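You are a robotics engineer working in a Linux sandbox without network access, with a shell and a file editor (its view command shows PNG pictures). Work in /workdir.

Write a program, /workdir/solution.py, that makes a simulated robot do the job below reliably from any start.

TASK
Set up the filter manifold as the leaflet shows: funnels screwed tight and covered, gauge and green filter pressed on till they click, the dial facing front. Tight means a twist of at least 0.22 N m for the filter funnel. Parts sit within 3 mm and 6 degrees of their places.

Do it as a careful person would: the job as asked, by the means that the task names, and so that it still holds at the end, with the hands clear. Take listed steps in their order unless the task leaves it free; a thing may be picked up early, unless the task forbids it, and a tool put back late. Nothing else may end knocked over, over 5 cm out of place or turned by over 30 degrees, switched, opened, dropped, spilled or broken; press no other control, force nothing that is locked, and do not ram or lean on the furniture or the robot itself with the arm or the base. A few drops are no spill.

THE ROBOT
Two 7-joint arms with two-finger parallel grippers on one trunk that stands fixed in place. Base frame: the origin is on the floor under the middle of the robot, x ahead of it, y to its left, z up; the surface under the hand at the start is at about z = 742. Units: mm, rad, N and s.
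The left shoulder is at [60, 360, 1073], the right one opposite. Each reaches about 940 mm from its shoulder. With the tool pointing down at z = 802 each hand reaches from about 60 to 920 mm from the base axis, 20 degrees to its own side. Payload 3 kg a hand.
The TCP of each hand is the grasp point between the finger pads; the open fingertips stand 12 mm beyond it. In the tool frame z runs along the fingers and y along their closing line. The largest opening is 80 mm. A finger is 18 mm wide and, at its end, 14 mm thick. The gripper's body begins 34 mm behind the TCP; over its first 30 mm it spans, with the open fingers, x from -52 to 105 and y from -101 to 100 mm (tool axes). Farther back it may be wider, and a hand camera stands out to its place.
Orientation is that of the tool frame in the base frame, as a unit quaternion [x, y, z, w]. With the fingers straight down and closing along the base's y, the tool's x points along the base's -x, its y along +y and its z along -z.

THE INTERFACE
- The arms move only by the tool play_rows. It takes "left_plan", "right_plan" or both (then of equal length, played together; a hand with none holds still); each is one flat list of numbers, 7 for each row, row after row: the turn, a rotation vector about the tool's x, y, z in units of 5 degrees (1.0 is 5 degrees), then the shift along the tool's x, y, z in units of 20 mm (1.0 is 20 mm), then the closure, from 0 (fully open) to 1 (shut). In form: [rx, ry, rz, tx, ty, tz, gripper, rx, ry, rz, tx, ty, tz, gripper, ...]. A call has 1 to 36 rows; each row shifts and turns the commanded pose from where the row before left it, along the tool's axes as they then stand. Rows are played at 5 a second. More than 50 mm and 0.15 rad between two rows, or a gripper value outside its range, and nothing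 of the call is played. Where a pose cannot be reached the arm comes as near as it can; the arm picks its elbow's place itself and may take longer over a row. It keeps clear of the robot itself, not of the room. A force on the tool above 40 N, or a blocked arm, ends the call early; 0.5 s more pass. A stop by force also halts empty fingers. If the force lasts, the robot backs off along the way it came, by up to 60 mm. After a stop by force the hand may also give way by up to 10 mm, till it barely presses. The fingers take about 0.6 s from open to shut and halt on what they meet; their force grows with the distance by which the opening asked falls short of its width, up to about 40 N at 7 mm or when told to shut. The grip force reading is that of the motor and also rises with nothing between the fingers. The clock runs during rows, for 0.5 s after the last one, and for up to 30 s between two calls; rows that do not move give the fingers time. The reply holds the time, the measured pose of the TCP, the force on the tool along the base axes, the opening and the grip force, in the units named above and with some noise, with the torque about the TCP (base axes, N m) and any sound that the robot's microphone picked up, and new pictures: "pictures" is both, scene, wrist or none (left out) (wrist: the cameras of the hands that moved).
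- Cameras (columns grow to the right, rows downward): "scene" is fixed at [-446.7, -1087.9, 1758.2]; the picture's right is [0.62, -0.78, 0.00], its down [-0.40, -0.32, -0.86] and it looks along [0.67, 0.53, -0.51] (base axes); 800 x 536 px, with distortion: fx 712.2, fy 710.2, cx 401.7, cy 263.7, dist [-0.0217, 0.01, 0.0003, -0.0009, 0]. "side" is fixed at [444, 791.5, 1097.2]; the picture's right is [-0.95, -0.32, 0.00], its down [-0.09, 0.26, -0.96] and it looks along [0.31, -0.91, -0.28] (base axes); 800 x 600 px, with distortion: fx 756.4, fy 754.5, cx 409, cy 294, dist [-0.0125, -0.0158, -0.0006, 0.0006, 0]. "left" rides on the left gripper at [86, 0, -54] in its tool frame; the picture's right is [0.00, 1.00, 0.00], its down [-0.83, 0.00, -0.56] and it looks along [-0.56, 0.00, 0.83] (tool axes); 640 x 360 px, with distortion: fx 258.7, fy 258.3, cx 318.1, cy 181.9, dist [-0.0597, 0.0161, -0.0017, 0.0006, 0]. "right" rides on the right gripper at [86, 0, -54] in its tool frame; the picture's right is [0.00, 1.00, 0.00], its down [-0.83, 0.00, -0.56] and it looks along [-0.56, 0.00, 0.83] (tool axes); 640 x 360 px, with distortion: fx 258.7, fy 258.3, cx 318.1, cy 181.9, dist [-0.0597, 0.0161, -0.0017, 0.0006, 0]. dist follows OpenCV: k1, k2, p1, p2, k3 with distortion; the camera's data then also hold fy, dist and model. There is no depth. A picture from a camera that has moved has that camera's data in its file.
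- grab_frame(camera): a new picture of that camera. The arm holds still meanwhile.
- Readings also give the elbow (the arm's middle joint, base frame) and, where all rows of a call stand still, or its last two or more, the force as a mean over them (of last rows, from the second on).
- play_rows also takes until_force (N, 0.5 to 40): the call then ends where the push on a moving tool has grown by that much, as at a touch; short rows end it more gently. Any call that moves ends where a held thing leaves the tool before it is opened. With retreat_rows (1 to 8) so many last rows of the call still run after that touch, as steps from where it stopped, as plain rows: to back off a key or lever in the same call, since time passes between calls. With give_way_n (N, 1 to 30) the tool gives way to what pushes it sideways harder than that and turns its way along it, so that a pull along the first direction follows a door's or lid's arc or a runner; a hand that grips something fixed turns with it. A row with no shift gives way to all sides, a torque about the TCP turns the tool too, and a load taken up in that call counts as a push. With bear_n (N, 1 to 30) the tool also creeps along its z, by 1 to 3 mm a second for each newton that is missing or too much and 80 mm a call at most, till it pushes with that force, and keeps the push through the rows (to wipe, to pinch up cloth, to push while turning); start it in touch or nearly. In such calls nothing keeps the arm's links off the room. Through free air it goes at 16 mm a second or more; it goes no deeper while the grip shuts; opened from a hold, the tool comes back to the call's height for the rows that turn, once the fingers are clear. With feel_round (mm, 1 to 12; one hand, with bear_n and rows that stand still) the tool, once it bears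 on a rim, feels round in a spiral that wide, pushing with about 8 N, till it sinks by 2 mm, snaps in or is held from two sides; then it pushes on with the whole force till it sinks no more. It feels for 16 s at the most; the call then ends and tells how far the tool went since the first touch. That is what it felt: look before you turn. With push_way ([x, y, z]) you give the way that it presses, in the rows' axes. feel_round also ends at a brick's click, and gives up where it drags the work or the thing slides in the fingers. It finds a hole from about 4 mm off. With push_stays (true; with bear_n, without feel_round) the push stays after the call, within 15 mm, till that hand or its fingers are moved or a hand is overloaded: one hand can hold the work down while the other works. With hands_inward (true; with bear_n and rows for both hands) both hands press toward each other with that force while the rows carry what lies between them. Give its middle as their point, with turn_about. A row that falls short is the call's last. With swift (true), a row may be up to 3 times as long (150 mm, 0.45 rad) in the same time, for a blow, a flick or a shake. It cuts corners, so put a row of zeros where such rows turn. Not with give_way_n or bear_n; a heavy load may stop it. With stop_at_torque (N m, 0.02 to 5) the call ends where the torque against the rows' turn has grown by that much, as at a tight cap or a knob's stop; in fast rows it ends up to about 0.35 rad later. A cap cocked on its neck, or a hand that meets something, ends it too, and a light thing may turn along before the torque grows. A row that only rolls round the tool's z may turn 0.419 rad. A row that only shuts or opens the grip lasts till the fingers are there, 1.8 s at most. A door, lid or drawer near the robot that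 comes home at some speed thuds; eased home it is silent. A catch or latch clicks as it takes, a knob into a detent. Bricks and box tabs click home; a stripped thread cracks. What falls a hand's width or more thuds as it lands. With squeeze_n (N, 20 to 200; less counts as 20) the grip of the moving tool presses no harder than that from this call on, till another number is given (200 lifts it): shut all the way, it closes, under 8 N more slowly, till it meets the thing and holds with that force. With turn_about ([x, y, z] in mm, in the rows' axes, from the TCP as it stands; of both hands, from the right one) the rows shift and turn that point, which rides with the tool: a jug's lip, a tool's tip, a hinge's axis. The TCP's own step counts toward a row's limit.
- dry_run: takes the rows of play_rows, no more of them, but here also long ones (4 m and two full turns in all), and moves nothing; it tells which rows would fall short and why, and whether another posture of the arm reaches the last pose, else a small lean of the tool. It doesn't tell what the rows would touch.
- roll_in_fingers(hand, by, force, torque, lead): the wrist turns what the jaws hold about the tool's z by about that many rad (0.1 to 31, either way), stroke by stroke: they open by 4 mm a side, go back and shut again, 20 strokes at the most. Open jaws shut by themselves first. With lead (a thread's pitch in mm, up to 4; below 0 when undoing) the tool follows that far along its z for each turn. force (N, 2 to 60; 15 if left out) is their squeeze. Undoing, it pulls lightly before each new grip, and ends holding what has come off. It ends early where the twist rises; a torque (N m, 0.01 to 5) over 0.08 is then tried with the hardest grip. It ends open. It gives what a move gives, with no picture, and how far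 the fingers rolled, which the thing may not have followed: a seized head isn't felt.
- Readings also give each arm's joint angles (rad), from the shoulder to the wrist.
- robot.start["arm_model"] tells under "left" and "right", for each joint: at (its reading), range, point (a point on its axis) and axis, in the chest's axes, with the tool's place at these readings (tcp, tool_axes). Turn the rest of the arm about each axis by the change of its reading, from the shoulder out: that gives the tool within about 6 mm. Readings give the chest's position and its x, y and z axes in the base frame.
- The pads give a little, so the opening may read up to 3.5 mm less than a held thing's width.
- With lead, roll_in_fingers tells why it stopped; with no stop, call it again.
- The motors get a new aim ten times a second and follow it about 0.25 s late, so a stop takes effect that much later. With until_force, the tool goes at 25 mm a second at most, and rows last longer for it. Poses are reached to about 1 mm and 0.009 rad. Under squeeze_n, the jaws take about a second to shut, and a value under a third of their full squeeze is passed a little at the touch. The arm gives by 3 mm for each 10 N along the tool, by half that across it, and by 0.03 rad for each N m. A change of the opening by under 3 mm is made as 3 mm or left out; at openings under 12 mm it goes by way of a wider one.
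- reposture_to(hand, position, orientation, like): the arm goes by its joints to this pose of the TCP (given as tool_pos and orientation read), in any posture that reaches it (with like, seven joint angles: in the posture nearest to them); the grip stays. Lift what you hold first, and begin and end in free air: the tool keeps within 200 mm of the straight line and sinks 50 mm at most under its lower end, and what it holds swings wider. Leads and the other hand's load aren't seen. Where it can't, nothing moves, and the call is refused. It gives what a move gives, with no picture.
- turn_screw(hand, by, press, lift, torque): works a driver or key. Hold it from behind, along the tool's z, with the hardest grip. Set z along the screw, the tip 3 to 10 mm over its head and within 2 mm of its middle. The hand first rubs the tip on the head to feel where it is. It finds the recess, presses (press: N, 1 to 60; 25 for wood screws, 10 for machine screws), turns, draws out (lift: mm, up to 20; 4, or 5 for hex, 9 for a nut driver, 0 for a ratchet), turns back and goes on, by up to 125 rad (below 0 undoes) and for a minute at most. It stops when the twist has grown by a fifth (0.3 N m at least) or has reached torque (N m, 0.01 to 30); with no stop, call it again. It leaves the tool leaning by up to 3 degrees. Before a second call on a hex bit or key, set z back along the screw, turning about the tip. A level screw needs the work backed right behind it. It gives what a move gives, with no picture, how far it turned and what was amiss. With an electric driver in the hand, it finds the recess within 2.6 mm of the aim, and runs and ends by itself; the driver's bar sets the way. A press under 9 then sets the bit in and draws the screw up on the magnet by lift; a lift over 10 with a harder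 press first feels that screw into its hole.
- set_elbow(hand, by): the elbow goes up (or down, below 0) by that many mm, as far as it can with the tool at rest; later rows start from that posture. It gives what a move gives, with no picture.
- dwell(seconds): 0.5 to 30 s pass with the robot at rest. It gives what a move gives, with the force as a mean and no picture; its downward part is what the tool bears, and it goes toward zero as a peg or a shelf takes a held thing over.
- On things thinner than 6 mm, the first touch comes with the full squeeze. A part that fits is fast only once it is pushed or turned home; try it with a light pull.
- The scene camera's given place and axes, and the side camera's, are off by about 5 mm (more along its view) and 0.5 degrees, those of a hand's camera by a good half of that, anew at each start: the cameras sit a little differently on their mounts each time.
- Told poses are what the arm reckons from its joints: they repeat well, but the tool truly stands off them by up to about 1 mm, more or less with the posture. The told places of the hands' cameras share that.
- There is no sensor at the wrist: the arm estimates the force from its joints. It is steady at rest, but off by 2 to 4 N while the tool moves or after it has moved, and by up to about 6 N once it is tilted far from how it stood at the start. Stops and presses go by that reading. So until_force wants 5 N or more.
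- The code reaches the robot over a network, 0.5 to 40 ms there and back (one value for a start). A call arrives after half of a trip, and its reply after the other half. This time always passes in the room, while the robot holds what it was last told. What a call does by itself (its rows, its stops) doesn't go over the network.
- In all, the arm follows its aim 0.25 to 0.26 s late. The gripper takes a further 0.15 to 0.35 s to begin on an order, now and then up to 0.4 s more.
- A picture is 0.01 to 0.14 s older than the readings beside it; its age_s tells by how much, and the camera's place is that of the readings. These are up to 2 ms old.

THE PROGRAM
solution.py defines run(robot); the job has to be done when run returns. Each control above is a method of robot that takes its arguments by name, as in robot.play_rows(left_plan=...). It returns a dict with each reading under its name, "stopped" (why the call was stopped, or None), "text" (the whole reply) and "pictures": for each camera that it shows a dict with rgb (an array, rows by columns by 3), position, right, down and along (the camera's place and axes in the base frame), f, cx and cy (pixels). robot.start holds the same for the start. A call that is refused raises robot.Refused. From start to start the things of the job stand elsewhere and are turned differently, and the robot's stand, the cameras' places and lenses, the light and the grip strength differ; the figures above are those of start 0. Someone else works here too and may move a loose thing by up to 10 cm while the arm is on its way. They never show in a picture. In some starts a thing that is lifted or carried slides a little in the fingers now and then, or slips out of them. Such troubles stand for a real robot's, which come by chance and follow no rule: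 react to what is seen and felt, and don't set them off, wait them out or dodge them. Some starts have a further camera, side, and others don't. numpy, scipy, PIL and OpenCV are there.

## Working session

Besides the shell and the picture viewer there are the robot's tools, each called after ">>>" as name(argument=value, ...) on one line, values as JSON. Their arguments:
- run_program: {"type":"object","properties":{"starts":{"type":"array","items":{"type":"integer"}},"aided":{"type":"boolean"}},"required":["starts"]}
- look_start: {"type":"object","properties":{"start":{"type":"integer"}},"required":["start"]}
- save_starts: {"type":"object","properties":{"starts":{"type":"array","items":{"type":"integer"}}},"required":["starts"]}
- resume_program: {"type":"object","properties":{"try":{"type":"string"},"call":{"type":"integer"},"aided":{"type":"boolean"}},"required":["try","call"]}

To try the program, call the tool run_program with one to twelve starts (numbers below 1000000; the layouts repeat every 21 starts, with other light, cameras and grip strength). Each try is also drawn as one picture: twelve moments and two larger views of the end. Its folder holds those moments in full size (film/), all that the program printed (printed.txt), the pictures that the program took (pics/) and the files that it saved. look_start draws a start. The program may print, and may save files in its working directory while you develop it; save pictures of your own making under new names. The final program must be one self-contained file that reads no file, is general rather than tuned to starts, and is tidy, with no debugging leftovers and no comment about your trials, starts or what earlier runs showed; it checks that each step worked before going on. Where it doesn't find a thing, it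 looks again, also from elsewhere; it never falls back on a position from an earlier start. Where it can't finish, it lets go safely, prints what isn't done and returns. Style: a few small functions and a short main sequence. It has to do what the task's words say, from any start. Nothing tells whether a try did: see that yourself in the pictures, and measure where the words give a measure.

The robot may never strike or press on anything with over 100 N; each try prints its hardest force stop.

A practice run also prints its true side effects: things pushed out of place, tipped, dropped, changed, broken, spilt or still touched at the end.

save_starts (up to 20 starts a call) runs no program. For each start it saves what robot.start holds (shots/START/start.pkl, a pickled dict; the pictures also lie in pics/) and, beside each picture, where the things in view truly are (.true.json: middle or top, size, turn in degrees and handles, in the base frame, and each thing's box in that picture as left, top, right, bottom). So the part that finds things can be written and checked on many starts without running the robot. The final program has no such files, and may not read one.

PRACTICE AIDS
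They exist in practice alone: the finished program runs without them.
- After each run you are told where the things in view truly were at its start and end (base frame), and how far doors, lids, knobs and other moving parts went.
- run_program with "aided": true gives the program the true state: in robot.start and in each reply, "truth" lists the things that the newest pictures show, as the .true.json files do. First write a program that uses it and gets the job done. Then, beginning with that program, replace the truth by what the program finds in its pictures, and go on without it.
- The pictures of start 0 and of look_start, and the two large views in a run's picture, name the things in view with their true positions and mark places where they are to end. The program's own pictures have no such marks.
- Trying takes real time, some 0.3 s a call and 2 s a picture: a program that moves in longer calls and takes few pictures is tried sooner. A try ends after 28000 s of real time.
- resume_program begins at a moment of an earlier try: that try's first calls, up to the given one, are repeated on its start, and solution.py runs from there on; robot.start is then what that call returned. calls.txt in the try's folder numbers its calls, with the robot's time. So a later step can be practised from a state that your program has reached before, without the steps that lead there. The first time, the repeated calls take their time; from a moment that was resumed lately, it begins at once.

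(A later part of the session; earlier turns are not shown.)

```bash
cd /workdir; cat > /tmp/a.py <<'E'
import json,pickle,glob
import numpy as np
for s in [24,25]:
    st=pickle.load(open(f'shots/{s}/start.pkl','rb'))
    for f in glob.glob(f'shots/{s}/pics/*right.true.json'):
        for t in json.load(open(f))['things']: print(t)
    print(st['text'])
print(st.keys());  print(st['arm_model'])
print({k:(v if k!='rgb' else v.shape) for k,v in st['pictures']['left'].items()})
for t in json.load(open('shots/1/pics/000_right.true.json'))['things']: 
    if 'manif' in t['name']: print(t)
E
python3 /tmp/a.py
cat > /tmp/m.py <<'E'
from PIL import Image
import sys
for cam in ['left','right']:
    W=Image.new('RGB',(640*3,360*4))
    for i in range(12):
        W.paste(Image.open(f'shots/{i+1}/pics/000_{cam}.png'),((i%3)*640,(i//3)*360))
    W.save(f'/tmp/m_{cam}.png')
E
python3 /tmp/m.py
```

```text
{'name': 'membrane support', 'centre': [631.0, 237.0, 767.0], 'size': [40.0, 40.0, 26.0], 'yaw': -95.0, 'tilt': 0, 'foot_top_z': [754.0, 780.0]}
{'name': 'funnel cover', 'centre': [626.0, -510.0, 768.0], 'size': [60.0, 60.0, 29.0], 'yaw': -94.0, 'tilt': 0, 'foot_top_z': [753.0, 782.0], 'box': [383, 234, 417, 257]}
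{'name': 'membrane support', 'centre': [730.0, 228.0, 767.0], 'size': [40.0, 40.0, 26.0], 'yaw': -95.0, 'tilt': 0, 'foot_top_z': [754.0, 780.0]}
{'name': 'funnel cover', 'centre': [726.0, -517.0, 768.0], 'size': [60.0, 60.0, 29.0], 'yaw': -94.0, 'tilt': 0, 'foot_top_z': [753.0, 782.0], 'box': [372, 268, 402, 291]}
{'name': 'membrane support', 'centre': [830.0, 219.0, 767.0], 'size': [40.0, 40.0, 26.0], 'yaw': -95.0, 'tilt': 0, 'foot_top_z': [754.0, 780.0]}
{'name': 'funnel cover', 'centre': [826.0, -525.0, 768.0], 'size': [60.0, 60.0, 29.0], 'yaw': -94.0, 'tilt': 0, 'foot_top_z': [753.0, 782.0], 'box': [364, 296, 391, 316]}
{'name': 'filter funnel', 'centre': [634.0, -400.0, 793.0], 'size': [58.0, 58.0, 80.0], 'yaw': -94.0, 'tilt': 0, 'foot_top_z': [753.0, 833.0], 'box': [441, 234, 496, 292]}
{'name': 'filter funnel', 'centre': [734.0, -407.0, 793.0], 'size': [58.0, 58.0, 80.0], 'yaw': -94.0, 'tilt': 0, 'foot_top_z': [753.0, 833.0]}
{'name': 'filter funnel', 'centre': [834.0, -415.0, 793.0], 'size': [58.0, 58.0, 80.0], 'yaw': -94.0, 'tilt': 0, 'foot_top_z': [753.0, 833.0], 'box': [411, 298, 450, 346]}
{'name': 'vacuum gauge', 'centre': [656.0, 130.0, 787.0], 'size': [44.0, 20.0, 67.0], 'yaw': -95.0, 'tilt': 0, 'foot_top_z': [753.0, 820.0]}
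{'name': 'pump guard filter', 'centre': [785.0, 118.0, 777.0], 'size': [50.0, 50.0, 48.0], 'yaw': -95.0, 'tilt': 0, 'foot_top_z': [753.0, 801.0]}
{'name': 'teal t-shirt', 'centre': [702.0, -759.0, 799.0], 'corners': [[873.0, -627.0, 798.0], [554.0, -613.0, 815.0], [535.0, -887.0, 796.0], [857.0, -910.0, 800.0]], 'top_z': 821.0, 'own_corners': [[862.0, -724.0, 797.0], [857.0, -816.0, 798.0], [751.0, -863.0, 798.0], [763.0, -662.0, 798.0]], 'lies_open': 0.28, 'neck': [885.0, -771.0, 790.0], 'box': [161, 219, 349, 337]}
{'name': 'green plug', 'centre': [637.0, 371.0, 757.0], 'size': [15.0, 15.0, 70.0], 'yaw': -4.0, 'tilt': 90, 'foot_top_z': [748.0, 765.0]}
{'name': 'white plug', 'centre': [673.0, 369.0, 757.0], 'size': [15.0, 15.0, 70.0], 'yaw': -4.0, 'tilt': 90, 'foot_top_z': [748.0, 765.0]}
{'name': 'folded teal t-shirt', 'centre': [716.0, -757.0, 779.0], 'size': [286.0, 372.0, 20.0], 'yaw': -92.0, 'tilt': 0, 'foot_top_z': [769.0, 789.0], 'box': [172, 212, 343, 231]}
clock: 0.0
left_tool_pos: [477.3, 226.9, 1126.9]
left_orientation: [-0.001, 1.0, 0.0, -0.001]
left_ft_force: [0.0, 0.0, 0.0]
left_wrist_torque: [0.0, 0.0, 0.0]
left_opening: 80.1
left_grip_force: 0.0
left_joint angles: [0.152, -0.374, 0.14, 2.313, 0.056, 1.199, 0.264]
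left_elbow: [20.0, 355.0, 1397.0]
right_tool_pos: [358.1, -655.7, 1024.3]
right_orientation: [0.0, 1.0, 0.0, 0.0]
right_ft_force: [0.0, 0.0, 0.0]
right_wrist_torque: [0.0, 0.0, 0.0]
right_opening: 80.1
right_grip_force: 0.0
right_joint angles: [-0.74, -0.326, -0.04, 2.55, -0.017, 0.92, -0.768]
right_elbow: [40.1, -347.0, 1399.0]
chest position: [0.1, 0.1, 1072.9]
chest axes: [[1.0, 0.0, 0.0], [0.0, 1.0, 0.0], [0.0, 0.0, 1.0]]
{'name': 'membrane support', 'centre': [608.0, 294.0, 749.0], 'size': [40.0, 40.0, 26.0], 'yaw': -89.0, 'tilt': 0, 'foot_top_z': [736.0, 762.0], 'box': [578, 138, 608, 161]}
{'name': 'funnel cover', 'centre': [631.0, -450.0, 749.0], 'size': [60.0, 60.0, 29.0], 'yaw': -88.0, 'tilt': 0, 'foot_top_z': [735.0, 764.0], 'box': [159, 142, 193, 172]}
{'name': 'membrane support', 'centre': [708.0, 295.0, 749.0], 'size': [40.0, 40.0, 26.0], 'yaw': -89.0, 'tilt': 0, 'foot_top_z': [736.0, 762.0], 'box': [552, 185, 577, 204]}
{'name': 'funnel cover', 'centre': [730.0, -446.0, 749.0], 'size': [60.0, 60.0, 29.0], 'yaw': -88.0, 'tilt': 0, 'foot_top_z': [735.0, 764.0], 'box': [178, 189, 208, 212]}
{'name': 'membrane support', 'centre': [808.0, 297.0, 749.0], 'size': [40.0, 40.0, 26.0], 'yaw': -89.0, 'tilt': 0, 'foot_top_z': [736.0, 762.0], 'box': [529, 223, 552, 239]}
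{'name': 'funnel cover', 'centre': [830.0, -442.0, 749.0], 'size': [60.0, 60.0, 29.0], 'yaw': -88.0, 'tilt': 0, 'foot_top_z': [735.0, 764.0], 'box': [193, 226, 221, 245]}
{'name': 'filter funnel', 'centre': [626.0, -340.0, 775.0], 'size': [58.0, 58.0, 80.0], 'yaw': -88.0, 'tilt': 0, 'foot_top_z': [735.0, 815.0], 'box': [204, 140, 251, 191]}
{'name': 'filter funnel', 'centre': [726.0, -336.0, 775.0], 'size': [58.0, 58.0, 80.0], 'yaw': -88.0, 'tilt': 0, 'foot_top_z': [735.0, 815.0], 'box': [221, 187, 260, 236]}
{'name': 'filter funnel', 'centre': [826.0, -333.0, 775.0], 'size': [58.0, 58.0, 80.0], 'yaw': -88.0, 'tilt': 0, 'foot_top_z': [735.0, 815.0], 'box': [234, 224, 268, 270]}
{'name': 'vacuum gauge', 'centre': [645.0, 189.0, 768.0], 'size': [44.0, 20.0, 67.0], 'yaw': -89.0, 'tilt': 0, 'foot_top_z': [735.0, 802.0], 'box': [514, 157, 553, 186]}
{'name': 'pump guard filter', 'centre': [775.0, 191.0, 759.0], 'size': [50.0, 50.0, 48.0], 'yaw': -89.0, 'tilt': 0, 'foot_top_z': [735.0, 783.0], 'box': [488, 210, 515, 231]}
{'name': 'green plug', 'centre': [594.0, 434.0, 738.0], 'size': [15.0, 15.0, 70.0], 'yaw': 1.0, 'tilt': 90, 'foot_top_z': [730.0, 747.0]}
{'name': 'white plug', 'centre': [629.0, 434.0, 738.0], 'size': [15.0, 15.0, 70.0], 'yaw': 1.0, 'tilt': 90, 'foot_top_z': [730.0, 747.0], 'box': [630, 152, 644, 158]}
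{'name': 'membrane tray', 'centre': [709.0, 240.0, 741.0], 'size': [250.0, 320.0, 21.0], 'yaw': -89.0, 'tilt': 0, 'foot_top_z': [731.0, 752.0], 'box': [454, 110, 644, 247]}
{'name': 'red plug', 'centre': [662.0, 435.0, 738.0], 'size': [15.0, 15.0, 70.0], 'yaw': 1.0, 'tilt': 90, 'foot_top_z': [730.0, 747.0], 'box': [619, 166, 644, 174]}
{'name': 'yellow plug', 'centre': [693.0, 435.0, 738.0], 'size': [15.0, 15.0, 70.0], 'yaw': 1.0, 'tilt': 90, 'foot_top_z': [730.0, 747.0], 'box': [609, 179, 644, 186]}
clock: 0.0
left_tool_pos: [546.1, 295.9, 1034.5]
left_orientation: [0.001, 1.0, 0.0, 0.0]
left_ft_force: [0.0, 0.0, 0.0]
left_wrist_torque: [0.0, 0.0, 0.0]
left_opening: 79.9
left_grip_force: 0.2
left_joint angles: [0.07, -0.129, 0.059, 2.318, 0.01, 0.953, 0.122]
left_elbow: [100.9, 351.9, 1397.0]
right_tool_pos: [497.6, -193.2, 1093.6]
right_orientation: [0.0, 1.0, 0.0, 0.0]
right_ft_force: [0.0, 0.0, 0.0]
right_wrist_torque: [0.0, 0.0, 0.0]
right_opening: 79.9
right_grip_force: 0.0
right_joint angles: [0.19, -0.258, 0.162, 2.292, 0.047, 1.107, 0.328]
right_elbow: [56.3, -347.0, 1399.0]
chest position: [-0.0, 0.1, 1073.1]
chest axes: [[1.0, 0.0, 0.0], [0.0, 1.0, 0.0], [0.0, 0.0, 1.0]]
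dict_keys(['stopped', 'text', 'clock', 'left_tool_pos', 'left_orientation', 'left_ft_force', 'left_wrist_torque', 'left_opening', 'left_grip_force', 'left_joint angles', 'left_elbow', 'right_tool_pos', 'right_orientation', 'right_ft_force', 'right_wrist_torque', 'right_opening', 'right_grip_force', 'right_joint angles', 'right_elbow', 'chest position', 'chest axes', 'pictures', 'arm_model'])
{'left': {'at': [0.07034, -0.12828, 0.05969, 2.3171, 0.0096, 0.95312, 0.1227], 'range': [[-2.86234, 2.86234], [-1.72788, 1.72788], [-2.86234, 2.86234], [0.10472, 3.03687], [-2.86234, 2.86234], [-0.57596, 3.12414], [-3.64774, 2.07694]], 'point': [[60.0, 360.0, 0.0], [60.0, 360.0, 0.0], [19.7, 362.8, 313.4], [100.8, 352.2, 323.9], [458.7, 306.8, 168.7], [458.7, 306.8, 168.7], [546.0, 295.9, 61.6]], 'axis': [[0.0, 0.0, -1.0], [0.0703, 0.9975, 0.0], [0.1277, -0.009, -0.9918], [0.1291, 0.9916, 0.0076], [-0.8087, 0.1009, 0.5795], [0.1236, 0.9923, -0.0002], [0.0004, 0.0002, 1.0]], 'slides': [False, False, False, False, False, False, False], 'tcp': [545.9, 295.9, -38.4], 'tool_axes': [[-1.0, 0.0013, 0.0004], [0.0013, 1.0, -0.0002], [-0.0004, -0.0002, -1.0]]}, 'right': {'at': [0.19024, -0.25831, 0.16301, 2.29162, 0.04643, 1.10584, 0.3276], 'range': [[-2.86234, 2.86234], [-1.72788, 1.72788], [-2.86234, 2.86234], [0.10472, 3.03687], [-2.86234, 2.86234], [-0.57596, 3.12414], [-3.64774, 2.07694]], 'point': [[60.0, -360.0, 0.0], [60.0, -360.0, 0.0], [-19.3, -375.3, 305.5], [55.5, -347.2, 326.3], [414.3, -221.5, 227.6], [414.3, -221.5, 227.6], [497.6, -193.2, 120.6]], 'axis': [[0.0, 0.0, 1.0], [-0.1891, 0.982, 0.0], [-0.2508, -0.0483, 0.9668], [-0.3406, 0.9393, -0.0414], [0.8463, 0.2871, -0.4488], [-0.3212, 0.947, 0.0001], [-0.0004, 0.0, -1.0]], 'slides': [False, False, False, False, False, False,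 False], 'tcp': [497.5, -193.2, 20.6], 'tool_axes': [[-1.0, 0.0006, 0.0004], [0.0006, 1.0, 0.0], [-0.0004, 0.0, -1.0]]}}
{'position': array([ 460.5,  297.2, 1087.8]), 'right': array([ 0.    ,  1.    , -0.0022]), 'down': array([0.8273, 0.0012, 0.5619]), 'along': array([ 0.5619, -0.0018, -0.8273]), 'f': 258.7, 'cx': 318.1, 'cy': 181.9, 'fy': 258.3, 'dist': array([-0.0597,  0.0161, -0.0017,  0.0006,  0.    ]), 'model': 'radial', 'age_s': 0.075, 'rgb': (360, 640, 3)}
{'name': 'filter manifold', 'centre': [796.0, -155.0, 776.0], 'size': [344.0, 124.0, 90.0], 'yaw': -94.0, 'tilt': 0, 'foot_top_z': [731.0, 821.0], 'box': [287, 166, 486, 245]}
```

View /tmp/m_left.png

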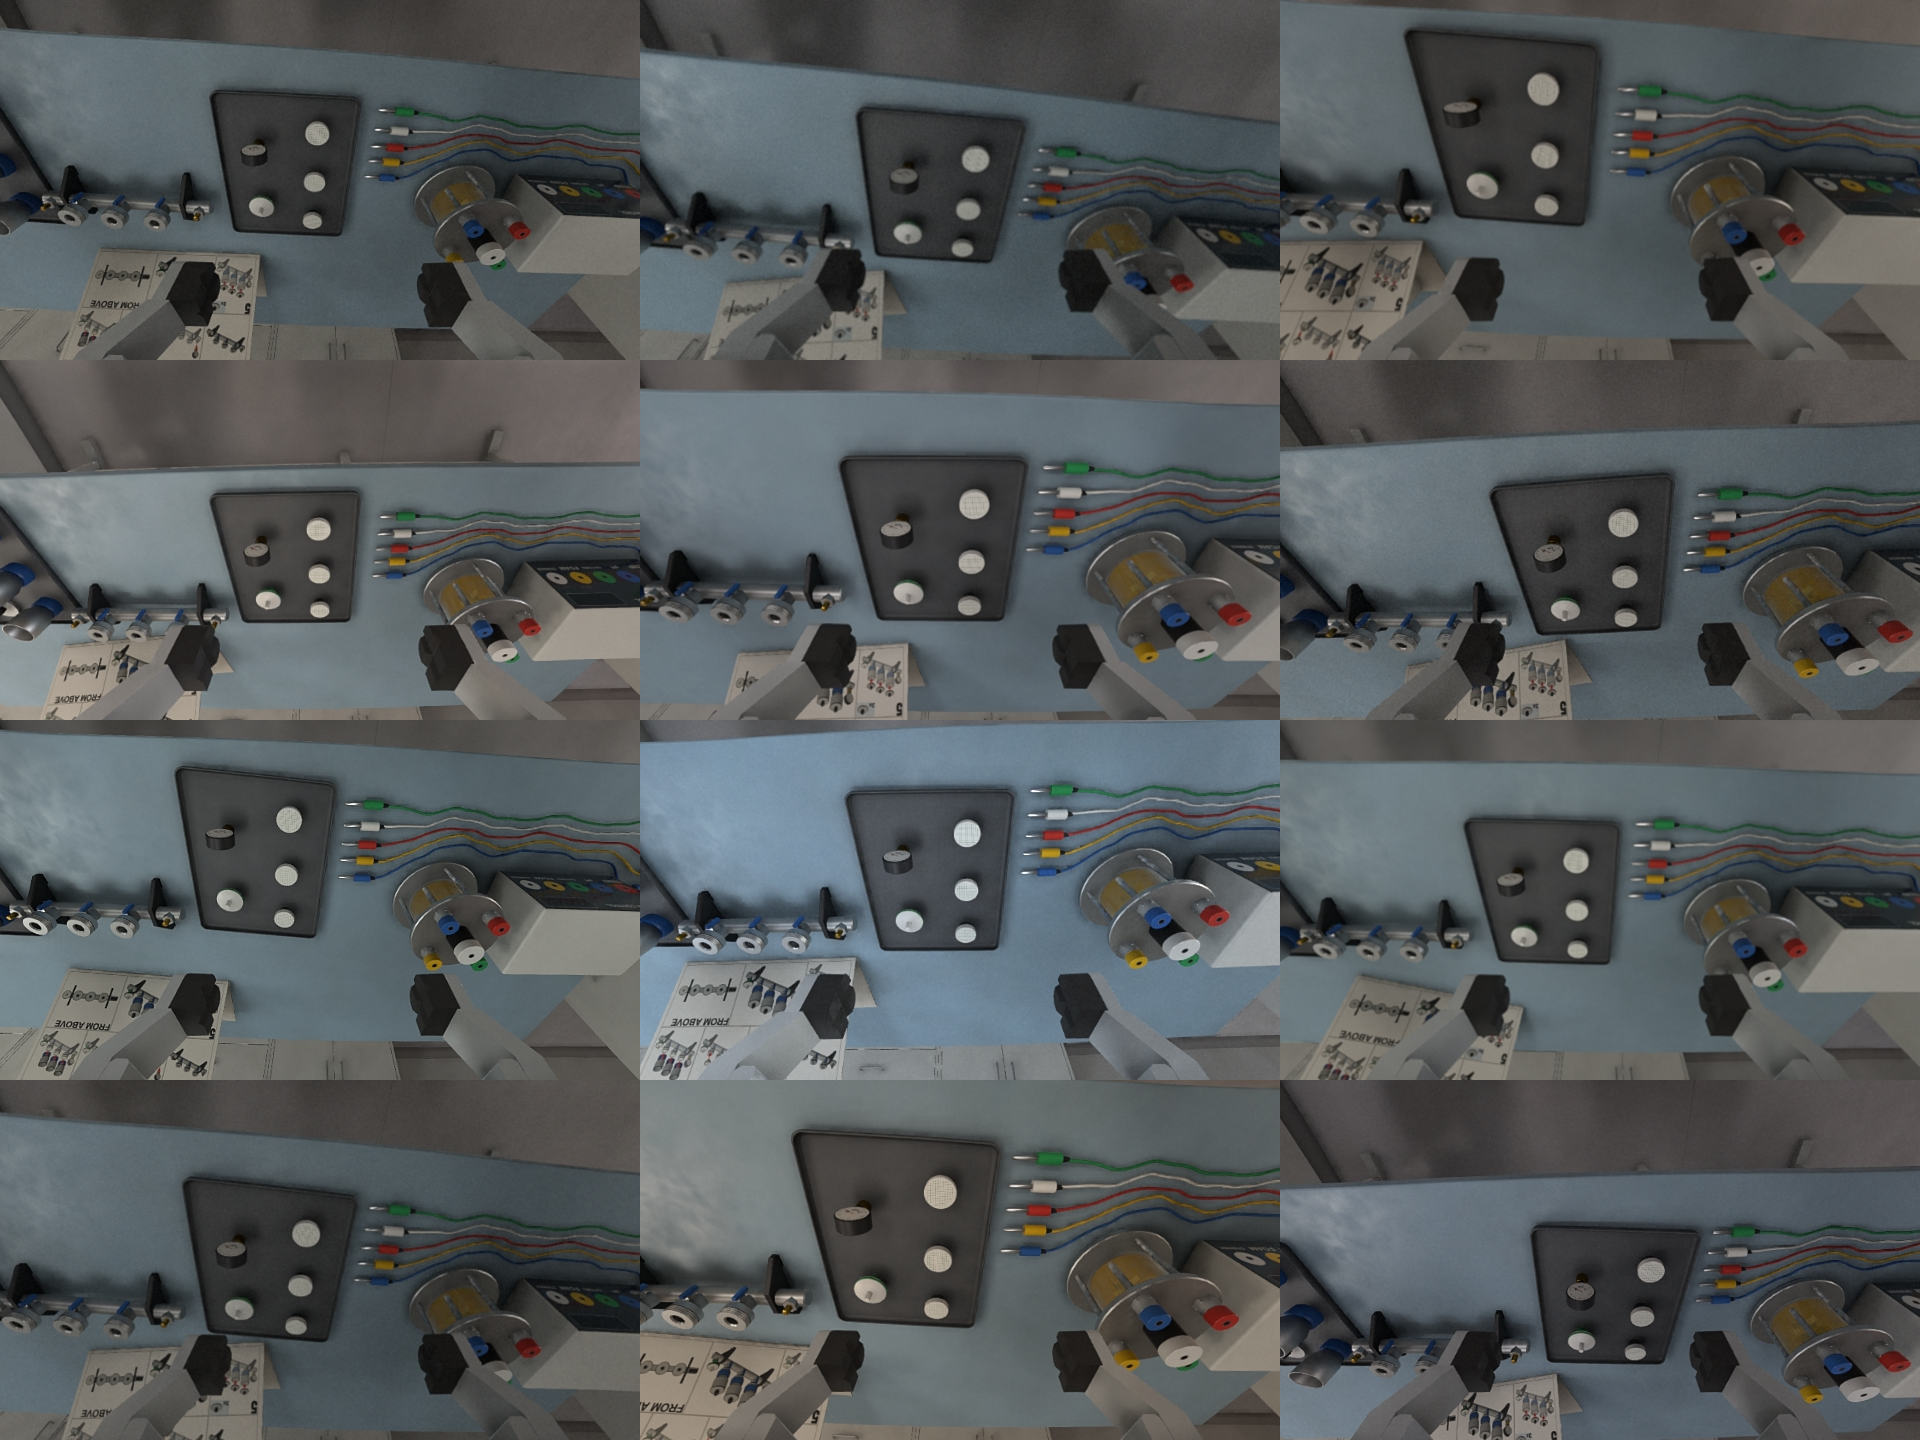

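View /tmp/m_right.png

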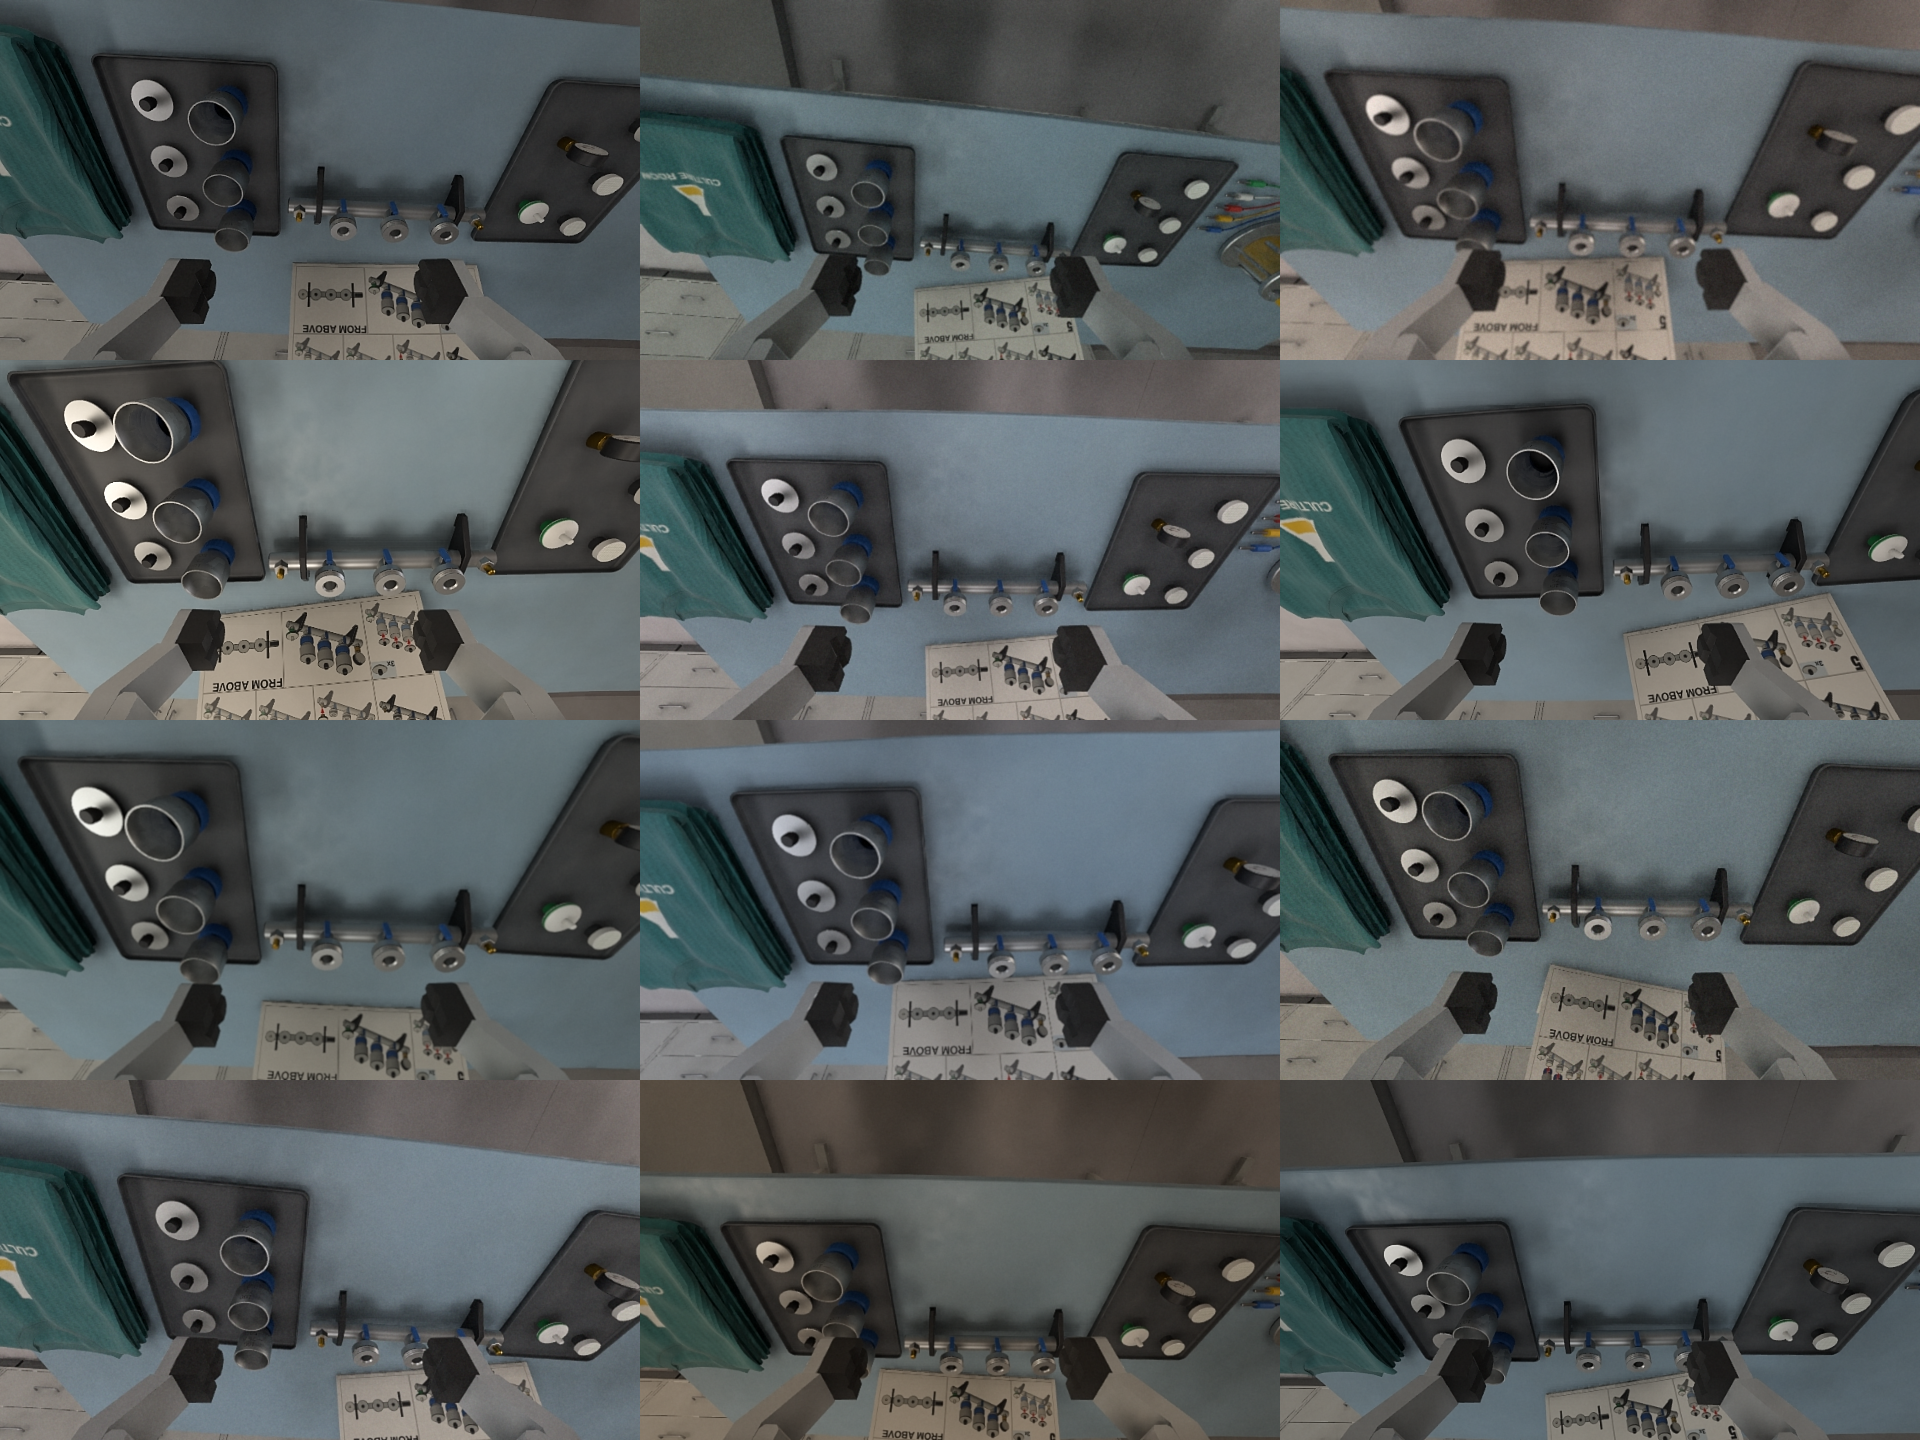

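```bash
cd /workdir; cat > /tmp/m.py <<'E'
from PIL import Image
import sys
for cam in ['side','scene']:
    W=Image.new('RGB',(640*3,480*3))
    for i in range(9):
        im=Image.open(f'shots/{i+1}/pics/000_{cam}.png'); im=im.resize((640,int(im.size[1]*.8)))
        W.paste(im,((i%3)*640,(i//3)*480))
    W.save(f'/tmp/m_{cam}.png')
E
python3 /tmp/m.py; for i in 1 2 3 4 5 6 7 21 22; do cat shots/$i/pics/000_side.json; echo; cat shots/$i/pics/000_left.json; echo; done
```

```text
{"position": [262.0, -940.5, 1167.8], "right": [0.8813, -0.4725, 0.0], "down": [-0.1672, -0.3119, -0.9353], "along": [0.4419, 0.8243, -0.3539], "f": 726.7, "cx": 409.0, "cy": 294.0, "fy": 724.9, "dist": [-0.0125, -0.0158, -0.0006, 0.0006, 0], "model": "radial", "age_s": 0.047}
{"position": [469.4, 235.7, 1167.0], "right": [0.0003, 1.0, 0.0006], "down": [0.828, -0.0006, 0.5607], "along": [0.5607, 0.0004, -0.828], "f": 258.7, "cx": 318.1, "cy": 181.9, "fy": 258.3, "dist": [-0.0597, 0.0161, -0.0017, 0.0006, 0], "model": "radial", "age_s": 0.051}
{"position": [147.6, 887.6, 1272.9], "right": [-0.8909, -0.4542, 0.0], "down": [-0.1504, 0.2951, -0.9436], "along": [0.4286, -0.8406, -0.3312], "f": 804.5, "cx": 409.0, "cy": 294.0, "fy": 802.5, "dist": [-0.0125, -0.0158, -0.0006, 0.0006, 0], "model": "radial", "age_s": 0.113}
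{"position": [459.1, 167.4, 1110.1], "right": [-0.0004, 1.0, 0.0005], "down": [0.8268, 0.0001, 0.5624], "along": [0.5624, 0.0006, -0.8268], "f": 258.7, "cx": 318.1, "cy": 181.9, "fy": 258.3, "dist": [-0.0597, 0.0161, -0.0017, 0.0006, 0], "model": "radial", "age_s": 0.025}
{"position": [365.6, -966.4, 1183.9], "right": [0.9165, -0.4, 0.0], "down": [-0.1481, -0.3394, -0.9289], "along": [0.3715, 0.8514, -0.3704], "f": 705.4, "cx": 409.0, "cy": 294.0, "fy": 703.6, "dist": [-0.0125, -0.0158, -0.0006, 0.0006, 0], "model": "radial", "age_s": 0.018}
{"position": [539.3, 311.8, 1115.6], "right": [-0.0002, 1.0, -0.0009], "down": [0.8276, 0.0007, 0.5613], "along": [0.5613, -0.0006, -0.8276], "f": 258.7, "cx": 318.1, "cy": 181.9, "fy": 258.3, "dist": [-0.0597, 0.0161, -0.0017, 0.0006, 0], "model": "radial", "age_s": 0.025}
{"position": [174.5, -794.5, 1218.8], "right": [0.8205, -0.5716, 0.0], "down": [-0.24, -0.3446, -0.9076], "along": [0.5187, 0.7447, -0.4199], "f": 693.0, "cx": 409.0, "cy": 294.0, "fy": 691.3, "dist": [-0.0125, -0.0158, -0.0006, 0.0006, 0], "model": "radial", "age_s": 0.088}
{"position": [382.3, 293.7, 1135.2], "right": [-0.0005, 1.0, -0.0012], "down": [0.8273, 0.0012, 0.5618], "along": [0.5618, -0.0008, -0.8273], "f": 258.7, "cx": 318.1, "cy": 181.9, "fy": 258.3, "dist": [-0.0597, 0.0161, -0.0017, 0.0006, 0], "model": "radial", "age_s": 0.024}
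{"position": [404.5, 706.0, 1183.1], "right": [-0.9275, -0.3739, 0.0], "down": [-0.1487, 0.3687, -0.9176], "along": [0.3431, -0.851, -0.3976], "f": 759.5, "cx": 409.0, "cy": 294.0, "fy": 757.5, "dist": [-0.0125, -0.0158, -0.0006, 0.0006, 0], "model": "radial", "age_s": 0.097}
{"position": [510.2, 240.1, 1084.7], "right": [0.001, 1.0, -0.0025], "down": [0.8277, 0.0005, 0.5612], "along": [0.5612, -0.0025, -0.8277], "f": 258.7, "cx": 318.1, "cy": 181.9, "fy": 258.3, "dist": [-0.0597, 0.0161, -0.0017, 0.0006, 0], "model": "radial", "age_s": 0.1}
{"position": [77.3, 978.1, 1276.1], "right": [-0.8601, -0.5102, 0.0], "down": [-0.169, 0.2849, -0.9436], "along": [0.4814, -0.8115, -0.3312], "f": 804.5, "cx": 409.0, "cy": 294.0, "fy": 802.5, "dist": [-0.0125, -0.0158, -0.0006, 0.0006, 0], "model": "radial", "age_s": 0.064}
{"position": [434.6, 271.2, 1066.5], "right": [-0.0002, 1.0, -0.0003], "down": [0.8275, 0.0004, 0.5616], "along": [0.5616, -0.0002, -0.8275], "f": 258.7, "cx": 318.1, "cy": 181.9, "fy": 258.3, "dist": [-0.0597, 0.0161, -0.0017, 0.0006, 0], "model": "radial", "age_s": 0.04}
{"position": [200.0, -844.4, 1288.2], "right": [0.8276, -0.5613, 0.0], "down": [-0.2568, -0.3787, -0.8892], "along": [0.4991, 0.7359, -0.4576], "f": 687.2, "cx": 409.0, "cy": 294.0, "fy": 685.4, "dist": [-0.0125, -0.0158, -0.0006, 0.0006, 0], "model": "radial", "age_s": 0.103}
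{"position": [529.7, 304.6, 1171.6], "right": [0.0021, 1.0, 0.0002], "down": [0.8272, -0.0018, 0.562], "along": [0.562, -0.001, -0.8272], "f": 258.7, "cx": 318.1, "cy": 181.9, "fy": 258.3, "dist": [-0.0597, 0.0161, -0.0017, 0.0006, 0], "model": "radial", "age_s": 0.048}
{"position": [-266.9, -860.4, 1404.7], "right": [0.5747, -0.8184, 0.0], "down": [-0.3435, -0.2412, -0.9076], "along": [0.7428, 0.5216, -0.4198], "f": 804.5, "cx": 409.0, "cy": 294.0, "fy": 802.5, "dist": [-0.0125, -0.0158, -0.0006, 0.0006, 0], "model": "radial", "age_s": 0.039}
{"position": [507.4, 197.6, 1111.8], "right": [-0.0009, 1.0, -0.0014], "down": [0.8274, 0.0014, 0.5617], "along": [0.5617, -0.0007, -0.8274], "f": 258.7, "cx": 318.1, "cy": 181.9, "fy": 258.3, "dist": [-0.0597, 0.0161, -0.0017, 0.0006, 0], "model": "radial", "age_s": 0.038}
{"position": [-158.6, -1002.4, 1392.7], "right": [0.7051, -0.7091, 0.0], "down": [-0.2931, -0.2915, -0.9105], "along": [0.6456, 0.6421, -0.4134], "f": 804.5, "cx": 409.0, "cy": 294.0, "fy": 802.5, "dist": [-0.0125, -0.0158, -0.0006, 0.0006, 0], "model": "radial", "age_s": 0.04}
{"position": [486.6, 160.0, 1126.9], "right": [-0.0001, 1.0, -0.0004], "down": [0.8257, 0.0003, 0.5641], "along": [0.5641, -0.0003, -0.8257], "f": 258.7, "cx": 318.1, "cy": 181.9, "fy": 258.3, "dist": [-0.0597, 0.0161, -0.0017, 0.0006, 0], "model": "radial", "age_s": 0.037}
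```

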